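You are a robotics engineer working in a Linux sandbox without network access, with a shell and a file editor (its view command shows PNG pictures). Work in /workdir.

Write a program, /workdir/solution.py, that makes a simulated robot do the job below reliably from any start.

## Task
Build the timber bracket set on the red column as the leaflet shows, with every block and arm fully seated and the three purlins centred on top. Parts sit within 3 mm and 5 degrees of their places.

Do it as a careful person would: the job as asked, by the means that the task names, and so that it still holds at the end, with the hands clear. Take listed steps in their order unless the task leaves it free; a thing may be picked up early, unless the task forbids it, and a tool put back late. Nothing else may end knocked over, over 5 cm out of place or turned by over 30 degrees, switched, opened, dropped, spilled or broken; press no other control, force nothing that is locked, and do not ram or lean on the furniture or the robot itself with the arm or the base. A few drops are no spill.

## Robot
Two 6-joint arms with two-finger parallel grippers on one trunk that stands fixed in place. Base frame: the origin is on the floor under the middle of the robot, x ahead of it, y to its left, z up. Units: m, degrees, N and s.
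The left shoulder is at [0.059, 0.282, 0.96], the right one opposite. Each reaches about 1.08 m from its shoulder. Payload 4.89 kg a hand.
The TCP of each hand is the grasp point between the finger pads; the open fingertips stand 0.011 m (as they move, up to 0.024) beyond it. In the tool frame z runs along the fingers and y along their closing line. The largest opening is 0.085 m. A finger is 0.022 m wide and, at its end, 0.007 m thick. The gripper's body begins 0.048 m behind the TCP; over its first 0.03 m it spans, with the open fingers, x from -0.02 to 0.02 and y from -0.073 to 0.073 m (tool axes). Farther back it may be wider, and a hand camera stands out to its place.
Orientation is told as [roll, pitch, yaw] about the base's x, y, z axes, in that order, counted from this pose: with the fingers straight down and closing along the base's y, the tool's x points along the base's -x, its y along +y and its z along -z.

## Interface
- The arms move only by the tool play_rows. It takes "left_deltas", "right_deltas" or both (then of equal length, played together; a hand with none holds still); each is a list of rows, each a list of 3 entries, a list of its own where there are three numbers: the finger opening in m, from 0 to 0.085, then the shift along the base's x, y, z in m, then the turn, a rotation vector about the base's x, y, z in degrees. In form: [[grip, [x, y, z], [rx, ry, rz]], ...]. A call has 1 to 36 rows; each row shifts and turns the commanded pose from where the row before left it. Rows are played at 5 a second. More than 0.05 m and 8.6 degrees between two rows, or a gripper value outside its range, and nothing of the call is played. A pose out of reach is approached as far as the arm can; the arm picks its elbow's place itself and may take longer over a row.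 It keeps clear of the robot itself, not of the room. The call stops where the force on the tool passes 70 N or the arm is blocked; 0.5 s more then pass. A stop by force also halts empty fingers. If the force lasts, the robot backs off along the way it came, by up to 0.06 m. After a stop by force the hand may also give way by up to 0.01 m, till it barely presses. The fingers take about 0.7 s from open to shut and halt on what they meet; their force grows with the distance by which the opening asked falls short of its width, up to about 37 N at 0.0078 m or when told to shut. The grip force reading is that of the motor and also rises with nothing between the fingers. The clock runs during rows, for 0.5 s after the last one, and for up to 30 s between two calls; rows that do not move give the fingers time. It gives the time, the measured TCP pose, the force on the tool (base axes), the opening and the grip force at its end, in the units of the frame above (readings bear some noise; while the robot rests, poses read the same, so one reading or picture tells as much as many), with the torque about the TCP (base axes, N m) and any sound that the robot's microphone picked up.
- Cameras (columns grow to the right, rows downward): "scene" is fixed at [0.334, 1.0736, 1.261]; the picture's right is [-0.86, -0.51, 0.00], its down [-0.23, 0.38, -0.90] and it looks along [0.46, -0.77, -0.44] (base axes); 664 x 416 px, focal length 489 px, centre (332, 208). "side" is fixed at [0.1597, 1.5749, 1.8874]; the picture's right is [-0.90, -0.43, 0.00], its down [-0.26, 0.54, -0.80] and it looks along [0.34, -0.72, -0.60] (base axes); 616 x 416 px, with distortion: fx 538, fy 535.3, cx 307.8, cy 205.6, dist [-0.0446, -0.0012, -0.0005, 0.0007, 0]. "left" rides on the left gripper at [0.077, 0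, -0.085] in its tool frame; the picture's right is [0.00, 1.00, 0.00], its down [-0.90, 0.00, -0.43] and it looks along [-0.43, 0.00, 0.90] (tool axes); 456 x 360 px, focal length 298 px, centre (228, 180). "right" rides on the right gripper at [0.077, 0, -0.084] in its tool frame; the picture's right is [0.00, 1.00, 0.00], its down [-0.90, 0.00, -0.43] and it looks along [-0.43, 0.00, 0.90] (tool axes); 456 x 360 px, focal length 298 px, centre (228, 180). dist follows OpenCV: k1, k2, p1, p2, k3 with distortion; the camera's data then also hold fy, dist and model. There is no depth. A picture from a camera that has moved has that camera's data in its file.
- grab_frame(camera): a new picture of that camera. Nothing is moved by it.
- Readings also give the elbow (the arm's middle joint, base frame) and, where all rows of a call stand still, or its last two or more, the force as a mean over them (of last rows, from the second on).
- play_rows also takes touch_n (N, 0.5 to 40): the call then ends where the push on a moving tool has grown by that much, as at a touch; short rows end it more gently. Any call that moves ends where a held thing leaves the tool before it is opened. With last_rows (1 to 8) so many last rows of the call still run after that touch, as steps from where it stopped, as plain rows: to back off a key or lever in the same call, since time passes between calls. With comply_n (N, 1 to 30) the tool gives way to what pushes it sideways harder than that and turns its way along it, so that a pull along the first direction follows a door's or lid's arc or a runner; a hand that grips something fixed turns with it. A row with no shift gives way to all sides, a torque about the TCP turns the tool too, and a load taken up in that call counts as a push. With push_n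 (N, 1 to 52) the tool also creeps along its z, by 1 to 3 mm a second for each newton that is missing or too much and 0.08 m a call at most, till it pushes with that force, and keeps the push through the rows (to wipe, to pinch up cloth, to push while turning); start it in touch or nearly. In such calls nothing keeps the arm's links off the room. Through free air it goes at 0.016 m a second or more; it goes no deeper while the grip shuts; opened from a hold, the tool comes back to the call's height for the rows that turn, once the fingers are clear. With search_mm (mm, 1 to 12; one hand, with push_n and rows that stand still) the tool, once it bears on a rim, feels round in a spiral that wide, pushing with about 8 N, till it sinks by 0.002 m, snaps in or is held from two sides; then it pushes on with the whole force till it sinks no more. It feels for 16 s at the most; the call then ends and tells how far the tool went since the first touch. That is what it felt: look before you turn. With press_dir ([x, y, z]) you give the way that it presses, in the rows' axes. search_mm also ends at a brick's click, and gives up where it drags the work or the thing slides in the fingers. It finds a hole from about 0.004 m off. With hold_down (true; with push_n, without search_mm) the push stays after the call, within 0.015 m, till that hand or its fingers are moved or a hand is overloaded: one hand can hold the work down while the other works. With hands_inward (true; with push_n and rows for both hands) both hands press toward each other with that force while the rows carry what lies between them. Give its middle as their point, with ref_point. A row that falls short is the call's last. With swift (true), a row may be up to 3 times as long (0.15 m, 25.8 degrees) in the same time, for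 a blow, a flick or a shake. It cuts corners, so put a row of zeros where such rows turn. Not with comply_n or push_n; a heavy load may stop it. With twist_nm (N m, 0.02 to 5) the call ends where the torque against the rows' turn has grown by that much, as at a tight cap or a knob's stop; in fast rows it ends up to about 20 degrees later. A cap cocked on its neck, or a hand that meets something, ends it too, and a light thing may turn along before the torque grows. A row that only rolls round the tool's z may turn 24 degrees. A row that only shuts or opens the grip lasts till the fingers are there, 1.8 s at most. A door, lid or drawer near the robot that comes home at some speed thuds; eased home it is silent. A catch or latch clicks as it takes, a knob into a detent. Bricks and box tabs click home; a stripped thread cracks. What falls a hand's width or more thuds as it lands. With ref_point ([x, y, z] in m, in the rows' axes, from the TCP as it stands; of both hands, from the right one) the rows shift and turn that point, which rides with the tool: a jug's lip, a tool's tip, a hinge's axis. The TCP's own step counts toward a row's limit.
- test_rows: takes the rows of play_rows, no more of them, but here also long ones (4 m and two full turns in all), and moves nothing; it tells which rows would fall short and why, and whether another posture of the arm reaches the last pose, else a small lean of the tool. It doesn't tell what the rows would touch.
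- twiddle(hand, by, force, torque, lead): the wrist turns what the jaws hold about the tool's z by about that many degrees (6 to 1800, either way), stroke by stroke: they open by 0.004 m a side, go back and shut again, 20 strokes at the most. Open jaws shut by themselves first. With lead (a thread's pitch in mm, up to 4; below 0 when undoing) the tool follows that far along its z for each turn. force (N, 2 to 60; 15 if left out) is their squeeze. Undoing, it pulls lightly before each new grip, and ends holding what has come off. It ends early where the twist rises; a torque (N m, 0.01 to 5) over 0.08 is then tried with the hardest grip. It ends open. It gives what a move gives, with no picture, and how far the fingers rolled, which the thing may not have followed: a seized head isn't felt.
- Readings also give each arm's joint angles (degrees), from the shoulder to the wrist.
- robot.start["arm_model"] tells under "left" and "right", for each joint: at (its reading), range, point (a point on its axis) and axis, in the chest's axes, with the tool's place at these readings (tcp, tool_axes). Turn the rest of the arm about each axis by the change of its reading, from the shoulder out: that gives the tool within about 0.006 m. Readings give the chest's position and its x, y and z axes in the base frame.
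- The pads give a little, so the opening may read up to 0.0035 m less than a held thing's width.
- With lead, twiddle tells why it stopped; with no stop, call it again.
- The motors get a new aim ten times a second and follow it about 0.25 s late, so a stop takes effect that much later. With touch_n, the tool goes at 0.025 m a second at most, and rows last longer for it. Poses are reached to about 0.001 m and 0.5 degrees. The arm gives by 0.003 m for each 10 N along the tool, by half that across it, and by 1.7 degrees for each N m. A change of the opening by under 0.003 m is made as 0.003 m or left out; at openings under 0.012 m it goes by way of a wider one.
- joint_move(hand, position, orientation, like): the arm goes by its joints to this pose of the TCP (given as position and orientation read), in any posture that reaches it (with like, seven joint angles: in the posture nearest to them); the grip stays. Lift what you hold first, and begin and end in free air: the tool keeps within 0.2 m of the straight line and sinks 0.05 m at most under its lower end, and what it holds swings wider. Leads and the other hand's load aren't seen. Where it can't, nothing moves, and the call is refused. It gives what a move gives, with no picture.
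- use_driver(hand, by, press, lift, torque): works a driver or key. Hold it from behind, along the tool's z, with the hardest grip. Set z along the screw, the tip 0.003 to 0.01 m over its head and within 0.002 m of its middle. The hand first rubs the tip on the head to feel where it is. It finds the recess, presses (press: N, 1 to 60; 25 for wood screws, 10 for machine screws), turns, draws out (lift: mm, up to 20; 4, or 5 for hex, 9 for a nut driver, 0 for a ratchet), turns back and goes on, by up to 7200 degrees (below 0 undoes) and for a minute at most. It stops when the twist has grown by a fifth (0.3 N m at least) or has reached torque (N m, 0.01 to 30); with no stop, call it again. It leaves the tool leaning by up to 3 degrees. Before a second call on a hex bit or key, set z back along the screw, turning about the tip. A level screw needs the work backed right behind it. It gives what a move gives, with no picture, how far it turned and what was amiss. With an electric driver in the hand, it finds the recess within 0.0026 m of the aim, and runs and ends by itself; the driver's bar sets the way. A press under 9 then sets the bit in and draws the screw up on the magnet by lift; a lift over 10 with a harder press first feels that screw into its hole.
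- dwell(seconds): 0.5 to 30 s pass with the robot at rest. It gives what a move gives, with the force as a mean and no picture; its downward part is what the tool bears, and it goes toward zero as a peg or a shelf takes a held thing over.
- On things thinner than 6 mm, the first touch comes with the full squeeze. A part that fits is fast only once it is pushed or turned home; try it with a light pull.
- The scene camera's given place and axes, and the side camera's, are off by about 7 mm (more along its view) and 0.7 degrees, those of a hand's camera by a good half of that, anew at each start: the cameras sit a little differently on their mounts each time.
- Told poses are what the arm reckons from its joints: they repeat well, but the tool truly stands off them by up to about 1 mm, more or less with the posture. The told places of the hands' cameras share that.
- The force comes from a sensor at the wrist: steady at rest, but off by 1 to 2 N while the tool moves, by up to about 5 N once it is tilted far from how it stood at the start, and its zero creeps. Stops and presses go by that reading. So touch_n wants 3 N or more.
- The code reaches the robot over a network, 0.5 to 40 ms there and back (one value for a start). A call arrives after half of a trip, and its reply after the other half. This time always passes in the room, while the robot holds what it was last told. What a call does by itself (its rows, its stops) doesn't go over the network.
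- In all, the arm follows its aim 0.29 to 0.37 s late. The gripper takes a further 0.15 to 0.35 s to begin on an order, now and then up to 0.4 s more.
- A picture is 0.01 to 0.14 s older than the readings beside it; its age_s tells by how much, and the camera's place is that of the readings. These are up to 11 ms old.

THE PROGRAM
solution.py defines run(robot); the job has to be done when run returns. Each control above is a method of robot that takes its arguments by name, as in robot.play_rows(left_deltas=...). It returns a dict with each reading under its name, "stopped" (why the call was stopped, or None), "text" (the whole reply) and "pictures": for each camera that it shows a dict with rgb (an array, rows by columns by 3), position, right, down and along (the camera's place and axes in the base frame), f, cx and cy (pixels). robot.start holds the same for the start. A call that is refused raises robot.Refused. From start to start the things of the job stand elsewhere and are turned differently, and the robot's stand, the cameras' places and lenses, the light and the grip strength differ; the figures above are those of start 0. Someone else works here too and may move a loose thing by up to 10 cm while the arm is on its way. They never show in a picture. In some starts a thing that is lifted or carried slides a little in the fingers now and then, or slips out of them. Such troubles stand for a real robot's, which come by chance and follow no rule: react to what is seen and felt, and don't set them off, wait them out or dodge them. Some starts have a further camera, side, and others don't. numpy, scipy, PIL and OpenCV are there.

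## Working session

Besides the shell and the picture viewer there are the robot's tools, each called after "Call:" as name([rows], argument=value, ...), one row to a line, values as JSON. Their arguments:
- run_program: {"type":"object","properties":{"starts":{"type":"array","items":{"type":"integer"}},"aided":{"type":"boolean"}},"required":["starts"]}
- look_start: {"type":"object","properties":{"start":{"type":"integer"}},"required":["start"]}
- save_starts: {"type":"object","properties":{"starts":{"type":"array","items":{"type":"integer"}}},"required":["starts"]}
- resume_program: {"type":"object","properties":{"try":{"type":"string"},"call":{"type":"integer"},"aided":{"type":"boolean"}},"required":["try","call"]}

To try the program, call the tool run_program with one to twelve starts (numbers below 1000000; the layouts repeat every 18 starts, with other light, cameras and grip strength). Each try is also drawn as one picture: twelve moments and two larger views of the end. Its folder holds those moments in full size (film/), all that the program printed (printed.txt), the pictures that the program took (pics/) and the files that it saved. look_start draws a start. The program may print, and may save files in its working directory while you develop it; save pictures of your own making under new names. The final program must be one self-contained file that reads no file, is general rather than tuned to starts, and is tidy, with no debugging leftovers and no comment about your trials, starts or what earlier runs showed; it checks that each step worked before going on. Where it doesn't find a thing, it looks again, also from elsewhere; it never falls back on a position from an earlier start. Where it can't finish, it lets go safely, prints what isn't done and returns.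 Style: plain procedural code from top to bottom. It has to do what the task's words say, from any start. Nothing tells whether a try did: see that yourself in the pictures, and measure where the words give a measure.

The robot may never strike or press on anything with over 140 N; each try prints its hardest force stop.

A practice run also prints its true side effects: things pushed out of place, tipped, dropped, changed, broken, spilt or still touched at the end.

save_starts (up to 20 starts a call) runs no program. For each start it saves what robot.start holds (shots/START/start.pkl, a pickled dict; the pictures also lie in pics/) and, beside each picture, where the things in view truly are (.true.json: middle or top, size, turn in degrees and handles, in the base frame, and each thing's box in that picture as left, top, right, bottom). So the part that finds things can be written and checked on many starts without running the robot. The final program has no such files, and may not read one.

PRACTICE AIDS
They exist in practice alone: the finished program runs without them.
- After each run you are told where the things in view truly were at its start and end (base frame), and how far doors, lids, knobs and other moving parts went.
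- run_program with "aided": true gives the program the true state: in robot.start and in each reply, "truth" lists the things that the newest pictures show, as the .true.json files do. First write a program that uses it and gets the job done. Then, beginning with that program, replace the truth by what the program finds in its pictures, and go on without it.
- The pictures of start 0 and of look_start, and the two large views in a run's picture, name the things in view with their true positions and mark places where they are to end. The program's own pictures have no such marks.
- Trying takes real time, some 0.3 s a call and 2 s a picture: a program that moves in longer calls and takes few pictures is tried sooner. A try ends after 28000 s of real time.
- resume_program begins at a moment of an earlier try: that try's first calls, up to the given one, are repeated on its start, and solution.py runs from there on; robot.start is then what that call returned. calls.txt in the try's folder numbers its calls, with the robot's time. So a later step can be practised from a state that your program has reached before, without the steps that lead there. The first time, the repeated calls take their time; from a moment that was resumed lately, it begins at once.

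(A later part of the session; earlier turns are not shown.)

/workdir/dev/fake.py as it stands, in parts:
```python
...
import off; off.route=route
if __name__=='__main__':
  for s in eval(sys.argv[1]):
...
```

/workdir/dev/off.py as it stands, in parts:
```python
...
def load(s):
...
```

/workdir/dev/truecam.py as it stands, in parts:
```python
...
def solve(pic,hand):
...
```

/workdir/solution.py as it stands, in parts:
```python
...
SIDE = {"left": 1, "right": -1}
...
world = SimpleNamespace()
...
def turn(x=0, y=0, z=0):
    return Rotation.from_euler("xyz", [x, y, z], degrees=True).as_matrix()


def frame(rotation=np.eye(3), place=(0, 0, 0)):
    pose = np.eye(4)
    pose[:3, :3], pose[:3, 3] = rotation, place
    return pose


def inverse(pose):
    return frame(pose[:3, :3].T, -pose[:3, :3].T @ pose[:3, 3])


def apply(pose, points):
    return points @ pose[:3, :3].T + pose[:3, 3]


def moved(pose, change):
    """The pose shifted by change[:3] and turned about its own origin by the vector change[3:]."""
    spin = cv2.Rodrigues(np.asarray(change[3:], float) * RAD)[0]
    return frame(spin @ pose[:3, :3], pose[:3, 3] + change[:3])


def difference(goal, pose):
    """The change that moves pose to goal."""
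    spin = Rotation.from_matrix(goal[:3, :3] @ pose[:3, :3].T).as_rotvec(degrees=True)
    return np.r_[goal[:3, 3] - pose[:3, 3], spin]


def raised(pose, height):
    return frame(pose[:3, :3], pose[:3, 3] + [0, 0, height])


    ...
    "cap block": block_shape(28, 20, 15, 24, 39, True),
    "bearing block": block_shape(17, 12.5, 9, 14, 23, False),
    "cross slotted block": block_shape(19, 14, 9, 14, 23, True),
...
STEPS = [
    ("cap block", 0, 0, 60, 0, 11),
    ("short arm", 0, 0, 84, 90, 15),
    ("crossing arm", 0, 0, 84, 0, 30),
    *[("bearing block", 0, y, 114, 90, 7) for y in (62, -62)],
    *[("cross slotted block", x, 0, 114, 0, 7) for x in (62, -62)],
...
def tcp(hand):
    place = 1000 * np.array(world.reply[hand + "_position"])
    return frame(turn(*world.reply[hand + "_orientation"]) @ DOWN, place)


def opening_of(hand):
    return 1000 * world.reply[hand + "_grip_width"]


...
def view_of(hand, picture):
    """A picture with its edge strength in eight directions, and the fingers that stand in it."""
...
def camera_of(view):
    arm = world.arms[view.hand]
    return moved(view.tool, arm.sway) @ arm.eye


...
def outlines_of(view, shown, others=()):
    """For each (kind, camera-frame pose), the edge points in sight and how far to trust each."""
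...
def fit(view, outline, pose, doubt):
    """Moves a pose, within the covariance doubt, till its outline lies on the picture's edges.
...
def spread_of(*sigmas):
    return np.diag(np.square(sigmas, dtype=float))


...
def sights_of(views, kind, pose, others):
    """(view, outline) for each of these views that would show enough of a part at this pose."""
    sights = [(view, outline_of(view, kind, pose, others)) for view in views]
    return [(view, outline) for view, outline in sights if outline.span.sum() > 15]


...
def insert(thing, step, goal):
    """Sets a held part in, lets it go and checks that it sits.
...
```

View /workdir/dev/a.png

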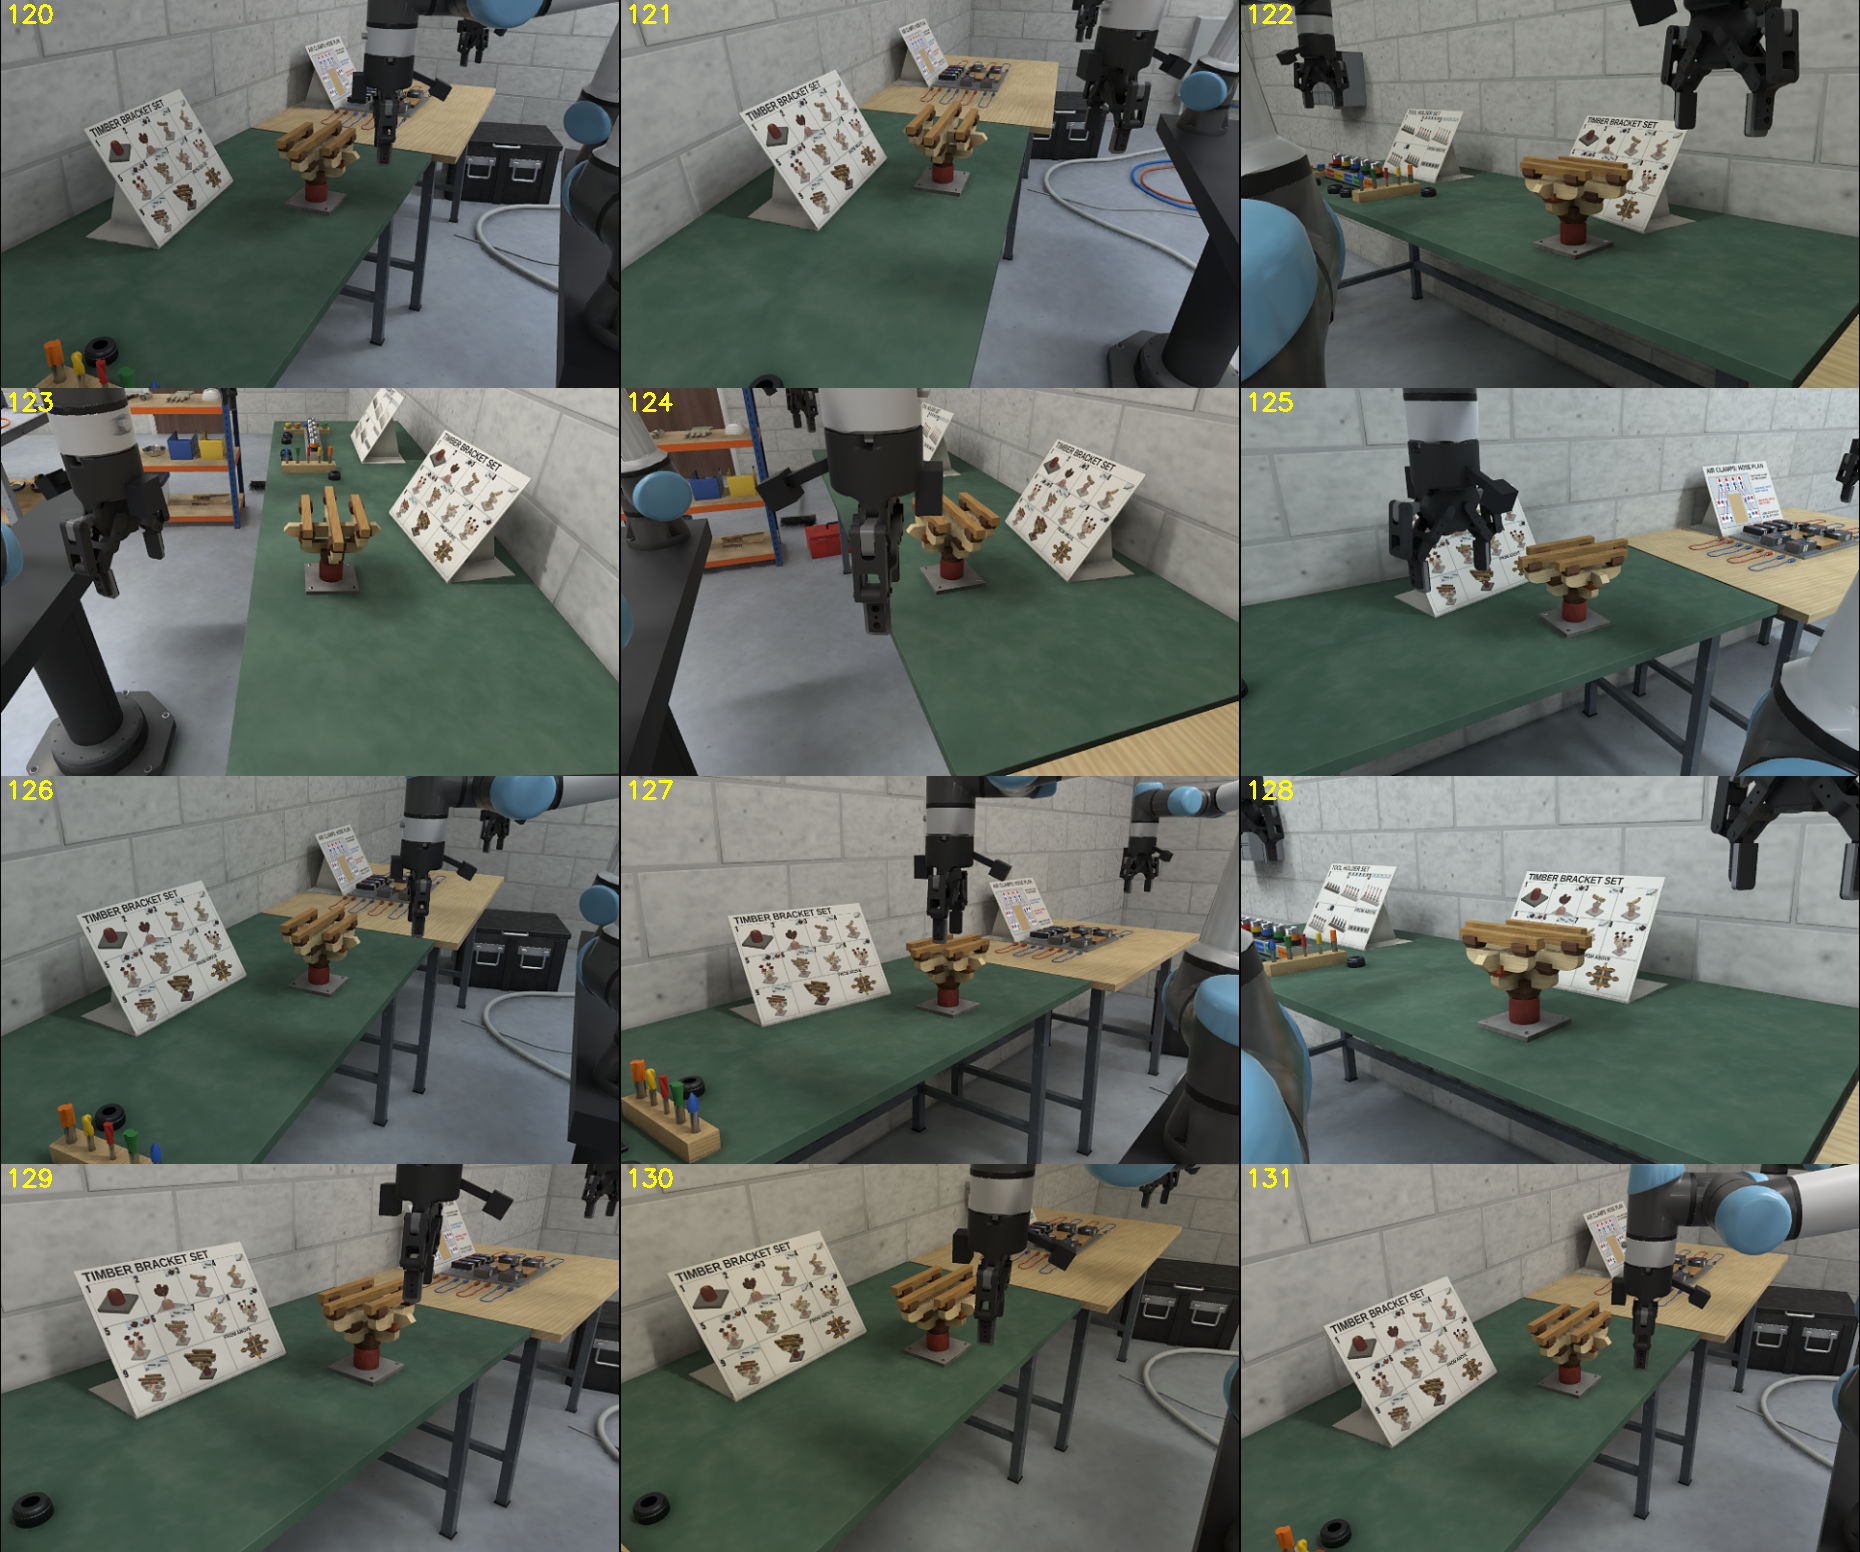

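```bash
cd /workdir; cat runs/026_start120/pics/835_left.json; echo; cat > dev/meas.py <<'E'
import sys, glob, json, re, numpy as np, cv2
sys.dont_write_bytecode=True
sys.path.insert(0,'/workdir')
import solution as S
from solution import *
np.set_printoptions(precision=1,suppress=True,linewidth=200)
def measure_run(d, col):
    fs=sorted(glob.glob(d+'/pics/*_*.json'),key=lambda f:int(f.split('/')[-1].split('_')[0]))
    fs=[f for f in fs if 'true' not in f][-4:]
    column=frame(place=(col[0],col[1],739.7))
    parts=[(s[0],column@frame(turn(z=s[4]),s[1:4])) for s in STEPS]
    eye=frame(np.c_[[0,1,0],[-.9,0,-.43],[-.43,0,.9]],(77,0,-85)); eye[:3,:3]=Rotation.from_matrix(eye[:3,:3]).as_matrix()
    views=[]
    for f in fs:
        j=json.load(open(f)); hand='left' if 'left' in f.split('/')[-1] else 'right'
        cam=frame(Rotation.from_matrix(np.c_[j['right'],j['down'],j['along']]).as_matrix(),1000*np.array(j['position']))
        world.reply={hand+'_position':[0,0,0],hand+'_orientation':[0,0,0],hand+'_grip_width':.085}
        world.arms={h:SimpleNamespace(eye=eye,sway=np.zeros(6)) for h in SIDE}
        v=view_of(hand,dict(j,rgb=cv2.imread(f[:-5]+'.png')[...,::-1].copy())); v.tool=cam@inverse(eye)
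        # register on everything but the purlins, as one rigid body
        ref=raised(column,130)
        for sig in (4,2,1,1):
            shown=[(k,inverse(camera_of(v))@p) for k,p in [('column',column)]+parts]
            os_=outlines_of(v,shown); keep=[(o,p) for o,(k,p) in zip(os_,[('column',column)]+parts) if 'purlin' not in k and len(o.point)]
            L=inverse(ref)
            o=SimpleNamespace(point=np.vstack([apply(L@p,o.point) for o,p in keep]),along=np.vstack([o.along@(L@p)[:3,:3].T for o,p in keep]),
               **{n:np.concatenate([getattr(o,n) for o,p in keep]) for n in ('spots','normals','rim','span','clear')})
            r=fit(v,o,ref,spread_of(sig,sig,sig,1,1,1))
            v.tool=ref@inverse(r.pose)@v.tool
        v.sup=r.support; views.append(v)
    out=[]
    for i,(k,p) in enumerate(parts):
        if not('purlin' in k or (k=='bearing block' and STEPS[i][3]>150)): continue
        others=[SimpleNamespace(kind=a,pose=b,state='built') for n,(a,b) in enumerate(parts) if n!=i]
        pose=p
        for doubt in (spread_of(3,3,3,3,3,3),spread_of(2,2,2,2,2,2),spread_of(2,2,2,2,2,2)):
            fits=[fit(*s,pose,doubt) for s in sights_of(views,k,pose,others)]
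            info,pull=sum(f.info for f in fits),sum(f.pull for f in fits)
            pose=moved(pose,doubt@np.linalg.solve(np.eye(6)+info@doubt,pull))
        out.append((k,difference(pose,p),np.average([f.support for f in fits],weights=[f.size for f in fits])))
    return views,out,parts,column
if __name__=='__main__':
    tiles=[]
    for a in sys.argv[2:]:
        s,x,y=a.split(',')
        views,out,parts,column=measure_run(f'/workdir/runs/{sys.argv[1]}_start{s}',(float(x),float(y)))
        print(s,'reg %.2f'%min(v.sup for v in views),'| purlins xyz',*['%s %.1fdeg s%.2f'%(d[:3],np.linalg.norm(d[3:]),u) for k,d,u in out if 'purlin' in k],
              '| top blocks max %.1fmm %.1fdeg s%.2f'%(max(np.linalg.norm(d[:3]) for k,d,u in out if 'block' in k),max(np.linalg.norm(d[3:]) for k,d,u in out if 'block' in k),min(u for k,d,u in out if 'block' in k)))
        v=views[0]; im=np.clip(v.image*1.15,0,255).astype(np.uint8).copy()
        for o in outlines_of(v,[(k,inverse(camera_of(v))@p) for k,p in parts]):
            for q in np.round(o.spots[::2]).astype(int): im[q[1],q[0]]=(0,255,255)
        im=im[...,::-1].copy(); cv2.putText(im,s,(5,22),0,0.8,(0,255,255),2); tiles.append(im)
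    tiles+=[tiles[0]*0]*(-len(tiles)%4)
    cv2.imwrite('/workdir/dev/a.png',np.vstack([np.hstack(tiles[i:i+4]) for i in range(0,len(tiles),4)]))
E
export OMP_NUM_THREADS=1 OPENBLAS_NUM_THREADS=1; python3 dev/meas.py 026 120,770,60 121,820,109.5 122,820,10 123,770,-40 124,770,60 125,820,60 126,820,160 127,820,9.5 128,770,60 129,770,160 130,820,109.5 131,820,110
```

```text
{"position": [0.775, 0.0528, 1.1344], "right": [0.2246, -0.9744, 0.0017], "down": [-0.9744, -0.2245, 0.0088], "along": [-0.0082, -0.0037, -1.0], "f": 297.8, "cx": 228.0, "cy": 180.0, "age_s": 0.04}
120 reg 0.78 | purlins xyz [ 0.5 -0.2  0.2] 1.1deg s0.97 [ 0.2  0.3 -0.8] 1.3deg s0.93 [ 0.9 -0.4 -0.5] 2.2deg s0.96 | top blocks max 2.0mm 3.1deg s0.80
121 reg 0.92 | purlins xyz [ 0.3  0.8 -0.4] 0.6deg s0.99 [ 0.3 -0.6 -0. ] 1.3deg s0.99 [-0.2 -0.  -0.4] 0.1deg s0.96 | top blocks max 0.9mm 2.4deg s0.94
122 reg 0.85 | purlins xyz [-0.2  0.6  0.1] 0.7deg s0.94 [ 0.7 -0.5 -0.6] 1.3deg s0.95 [ 0.2  0.  -0.3] 1.5deg s0.97 | top blocks max 1.4mm 2.3deg s0.86
123 reg 0.85 | purlins xyz [-0.   0.  -0.1] 0.7deg s0.97 [ 0.4 -0.4 -0.9] 1.2deg s0.97 [ 0.8 -0.9 -0.7] 2.2deg s0.97 | top blocks max 1.7mm 2.5deg s0.89
124 reg 0.90 | purlins xyz [-0.1 -0.5 -0.2] 0.4deg s0.98 [0.2 0.2 0. ] 1.3deg s0.98 [ 0.4 -0.1 -0.1] 1.0deg s0.98 | top blocks max 0.8mm 1.9deg s0.90
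125 reg 0.82 | purlins xyz [-0.5  1.2 -0. ] 0.9deg s0.98 [ 0.2 -0.7 -0.9] 1.7deg s0.96 [ 0.9 -0.  -0.7] 2.3deg s0.95 | top blocks max 1.4mm 2.3deg s0.88
126 reg 0.70 | purlins xyz [ 0.5 -0.7 -0.2] 1.6deg s0.97 [ 0.5  0.1 -0.6] 1.2deg s0.98 [ 0.8 -0.8 -0.5] 2.3deg s0.94 | top blocks max 2.3mm 3.4deg s0.82
127 reg 0.90 | purlins xyz [ 0.1  1.3 -0.4] 0.4deg s0.98 [ 0.2 -0.1  0.3] 1.2deg s0.98 [ 0.2  0.9 -0.1] 0.5deg s0.97 | top blocks max 0.9mm 2.7deg s0.89
128 reg 0.92 | purlins xyz [-0.  -0.9 -0.6] 0.2deg s0.98 [ 0.2 -0.7  0.1] 1.3deg s0.98 [ 0.6 -0.2 -0.3] 0.8deg s0.99 | top blocks max 1.2mm 2.2deg s0.95
129 reg 0.88 | purlins xyz [ 0.1 -1.2  0.3] 1.0deg s0.99 [ 0.5 -1.3 -0.7] 1.6deg s0.98 [ 0.5 -0.6 -0.5] 2.4deg s0.97 | top blocks max 1.0mm 1.3deg s0.93
130 reg 0.79 | purlins xyz [ 0.7 -0.8 -0.6] 1.3deg s0.95 [ 0.1 -0.4 -0.3] 1.1deg s0.93 [ 0.3  0.3 -0.6] 2.0deg s0.97 | top blocks max 1.3mm 2.2deg s0.83
131 reg 0.55 | purlins xyz [-2.2  0.5  1.7] 1.0deg s0.91 [ 0.4  0.1 -0.6] 2.0deg s0.90 [-0.5  1.3  0.9] 2.8deg s0.92 | top blocks max 5.0mm 4.1deg s0.84
```

View /workdir/dev/a.png

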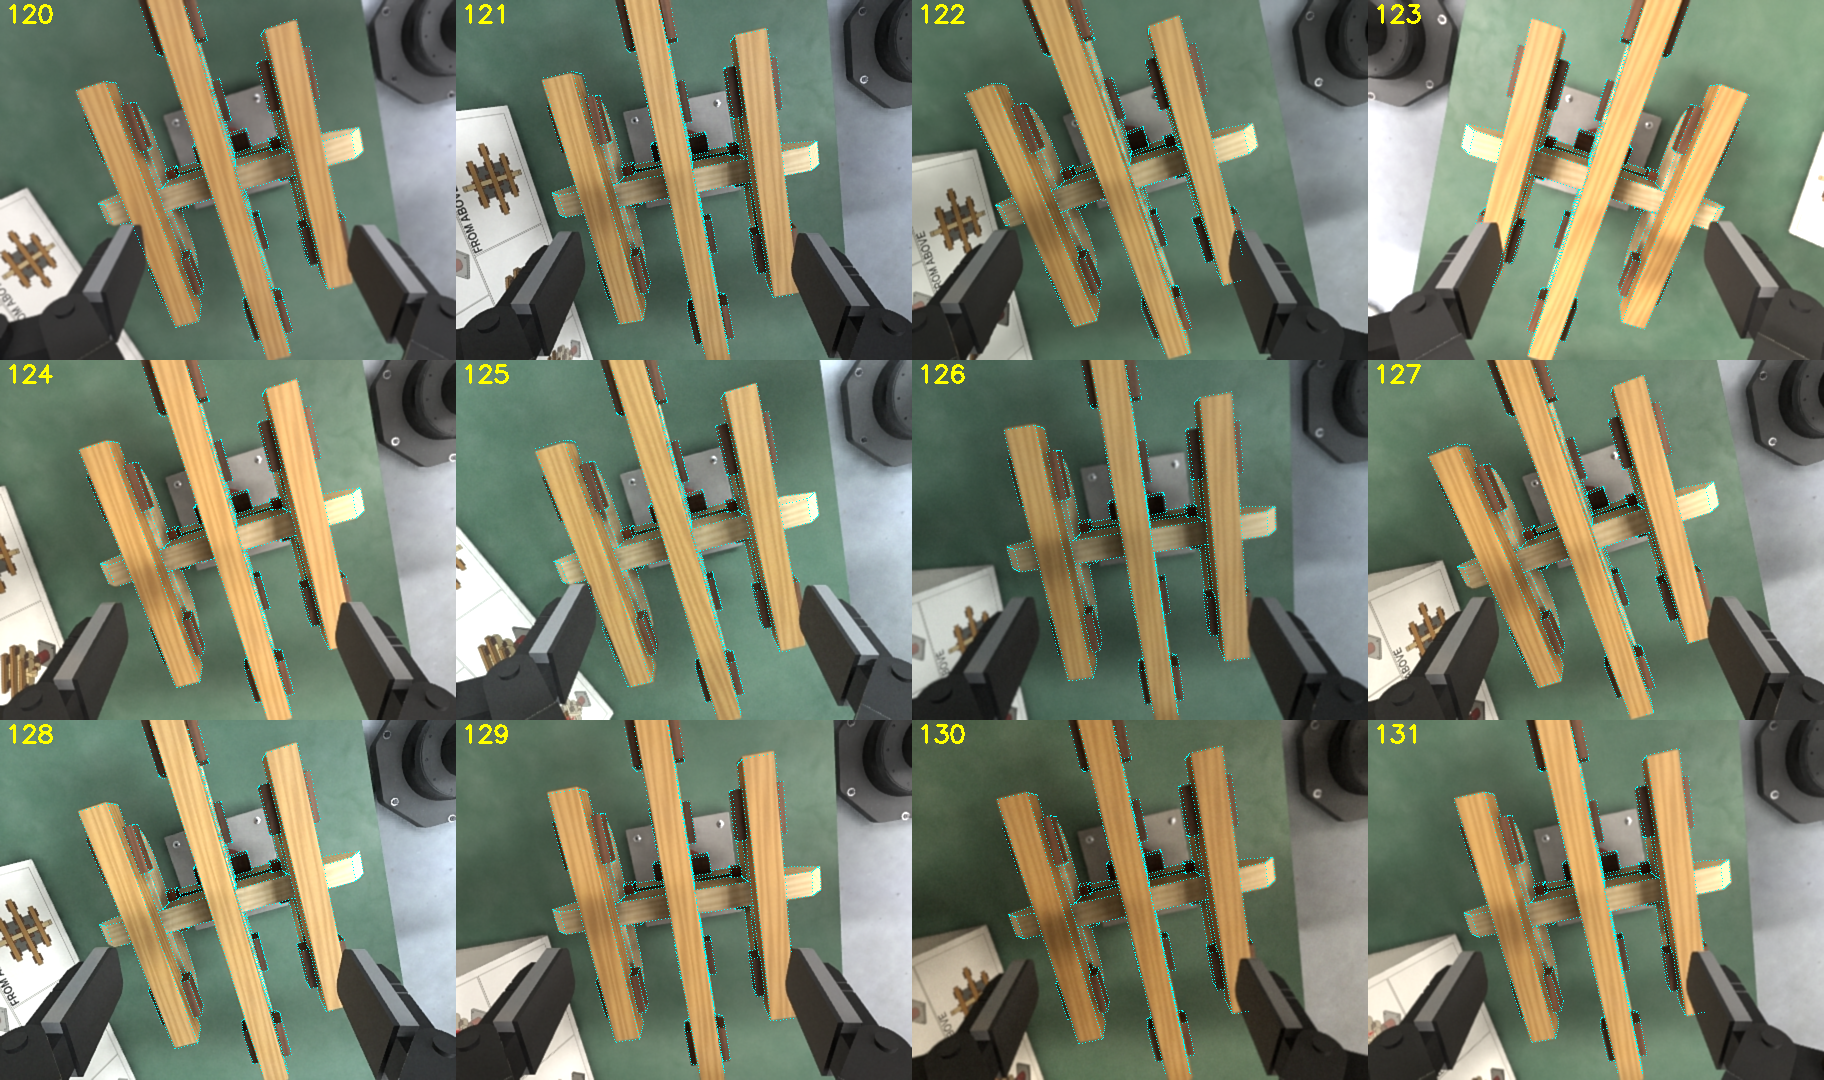

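```bash
cd /workdir; python3 - <<'E'
s=open('dev/meas.py').read()
old=s[s.index("        for sig in (4,2,1,1):"):s.index("        v.sup=r.support")]
new='''        first,best=v.tool,None
        for trial in range(6):
            v.tool=first if best is None else moved(best[1],np.random.default_rng(trial).normal(size=6)*[1.5,1.5,3,.4,.4,.4])
            for sig in (4,2,2,1,1,1):
                shown=[(k,inverse(camera_of(v))@p) for k,p in [('column',column)]+parts]
                os_=outlines_of(v,shown); keep=[(o,p) for o,(k,p) in zip(os_,[('column',column)]+parts) if 'purlin' not in k and len(o.point)]
                L=inverse(ref)
                o=SimpleNamespace(point=np.vstack([apply(L@p,o.point) for o,p in keep]),along=np.vstack([o.along@(L@p)[:3,:3].T for o,p in keep]),
                   **{n:np.concatenate([getattr(o,n) for o,p in keep]) for n in ('spots','normals','rim','span','clear')})
                r=fit(v,o,ref,spread_of(sig,sig,sig,1,1,1))
                v.tool=ref@inverse(r.pose)@v.tool
            if best is None or r.support>best[0].support: best=r,v.tool
        r,v.tool=best
'''
open('dev/meas.py','w').write(s.replace(old,new))
E
export OMP_NUM_THREADS=1 OPENBLAS_NUM_THREADS=1; python3 dev/meas.py 026 120,770,60 121,820,109.5 122,820,10 123,770,-40 124,770,60 125,820,60 126,820,160 127,820,9.5 128,770,60 129,770,160 130,820,109.5 131,820,110
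for s in 123 125 127 130; do echo $s; cat runs/026_start$s/printed.txt; done
```

```text
120 reg 0.78 | purlins xyz [ 0.5 -0.2  0.2] 1.1deg s0.97 [ 0.2  0.3 -0.8] 1.4deg s0.93 [ 0.9 -0.4 -0.5] 2.2deg s0.96 | top blocks max 2.0mm 3.1deg s0.80
121 reg 0.92 | purlins xyz [ 0.3  0.8 -0.4] 0.6deg s0.99 [ 0.4 -0.6 -0. ] 1.3deg s0.99 [-0.2 -0.  -0.4] 0.1deg s0.96 | top blocks max 0.9mm 2.4deg s0.94
122 reg 0.85 | purlins xyz [-0.2  0.6  0.1] 0.7deg s0.94 [ 0.7 -0.5 -0.6] 1.3deg s0.95 [ 0.2 -0.  -0.3] 1.5deg s0.97 | top blocks max 1.4mm 2.3deg s0.86
123 reg 0.85 | purlins xyz [-0.   0.  -0.1] 0.7deg s0.97 [ 0.4 -0.4 -0.9] 1.2deg s0.97 [ 0.5 -0.9 -0.6] 1.6deg s0.97 | top blocks max 1.7mm 2.5deg s0.89
124 reg 0.90 | purlins xyz [-0.1 -0.5 -0.2] 0.4deg s0.98 [0.2 0.2 0. ] 1.3deg s0.98 [ 0.4 -0.1 -0.1] 1.0deg s0.98 | top blocks max 0.8mm 2.0deg s0.91
125 reg 0.83 | purlins xyz [-0.5  1.2 -0. ] 0.9deg s0.98 [ 0.2 -0.7 -0.9] 1.7deg s0.96 [ 0.8 -0.  -0.7] 1.9deg s0.95 | top blocks max 1.4mm 2.2deg s0.88
126 reg 0.73 | purlins xyz [ 0.5 -0.8 -0.3] 1.6deg s0.97 [ 0.5  0.1 -0.4] 1.2deg s0.98 [ 0.8 -0.8 -0.4] 2.1deg s0.94 | top blocks max 2.3mm 3.2deg s0.82
127 reg 0.90 | purlins xyz [ 0.1  1.3 -0.4] 0.4deg s0.98 [ 0.2 -0.1  0.3] 1.3deg s0.98 [ 0.2  0.9 -0.1] 0.5deg s0.97 | top blocks max 0.9mm 2.7deg s0.89
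128 reg 0.92 | purlins xyz [-0.  -0.9 -0.6] 0.2deg s0.98 [ 0.2 -0.7  0.1] 1.3deg s0.98 [ 0.6 -0.2 -0.3] 0.8deg s0.99 | top blocks max 1.2mm 2.2deg s0.95
129 reg 0.88 | purlins xyz [ 0.1 -1.2  0.3] 1.0deg s0.99 [ 0.5 -1.3 -0.7] 1.6deg s0.98 [ 0.5 -0.6 -0.5] 2.4deg s0.97 | top blocks max 1.0mm 1.3deg s0.93
130 reg 0.79 | purlins xyz [ 0.7 -0.8 -0.6] 1.3deg s0.95 [ 0.1 -0.4 -0.3] 1.1deg s0.93 [ 0.3  0.3 -0.6] 2.0deg s0.97 | top blocks max 1.3mm 2.0deg s0.84
131 reg 0.84 | purlins xyz [ 0.2 -0.2  0.1] 0.9deg s0.96 [ 0.3  0.5 -0.4] 1.4deg s0.97 [ 0.5  0.2 -0.3] 1.9deg s0.95 | top blocks max 1.2mm 2.1deg s0.90
123
a cap block is not where it was
a bearing block slipped out of the fingers
125
a bearing block slipped out of the fingers
a bearing block is not where it was
a bearing block slipped out of the fingers
a short purlin slipped out of the fingers
a long purlin slipped out of the fingers
127
a short purlin slipped out of the fingers
130
a short arm slipped out of the fingers
a short arm slipped out of the fingers
```

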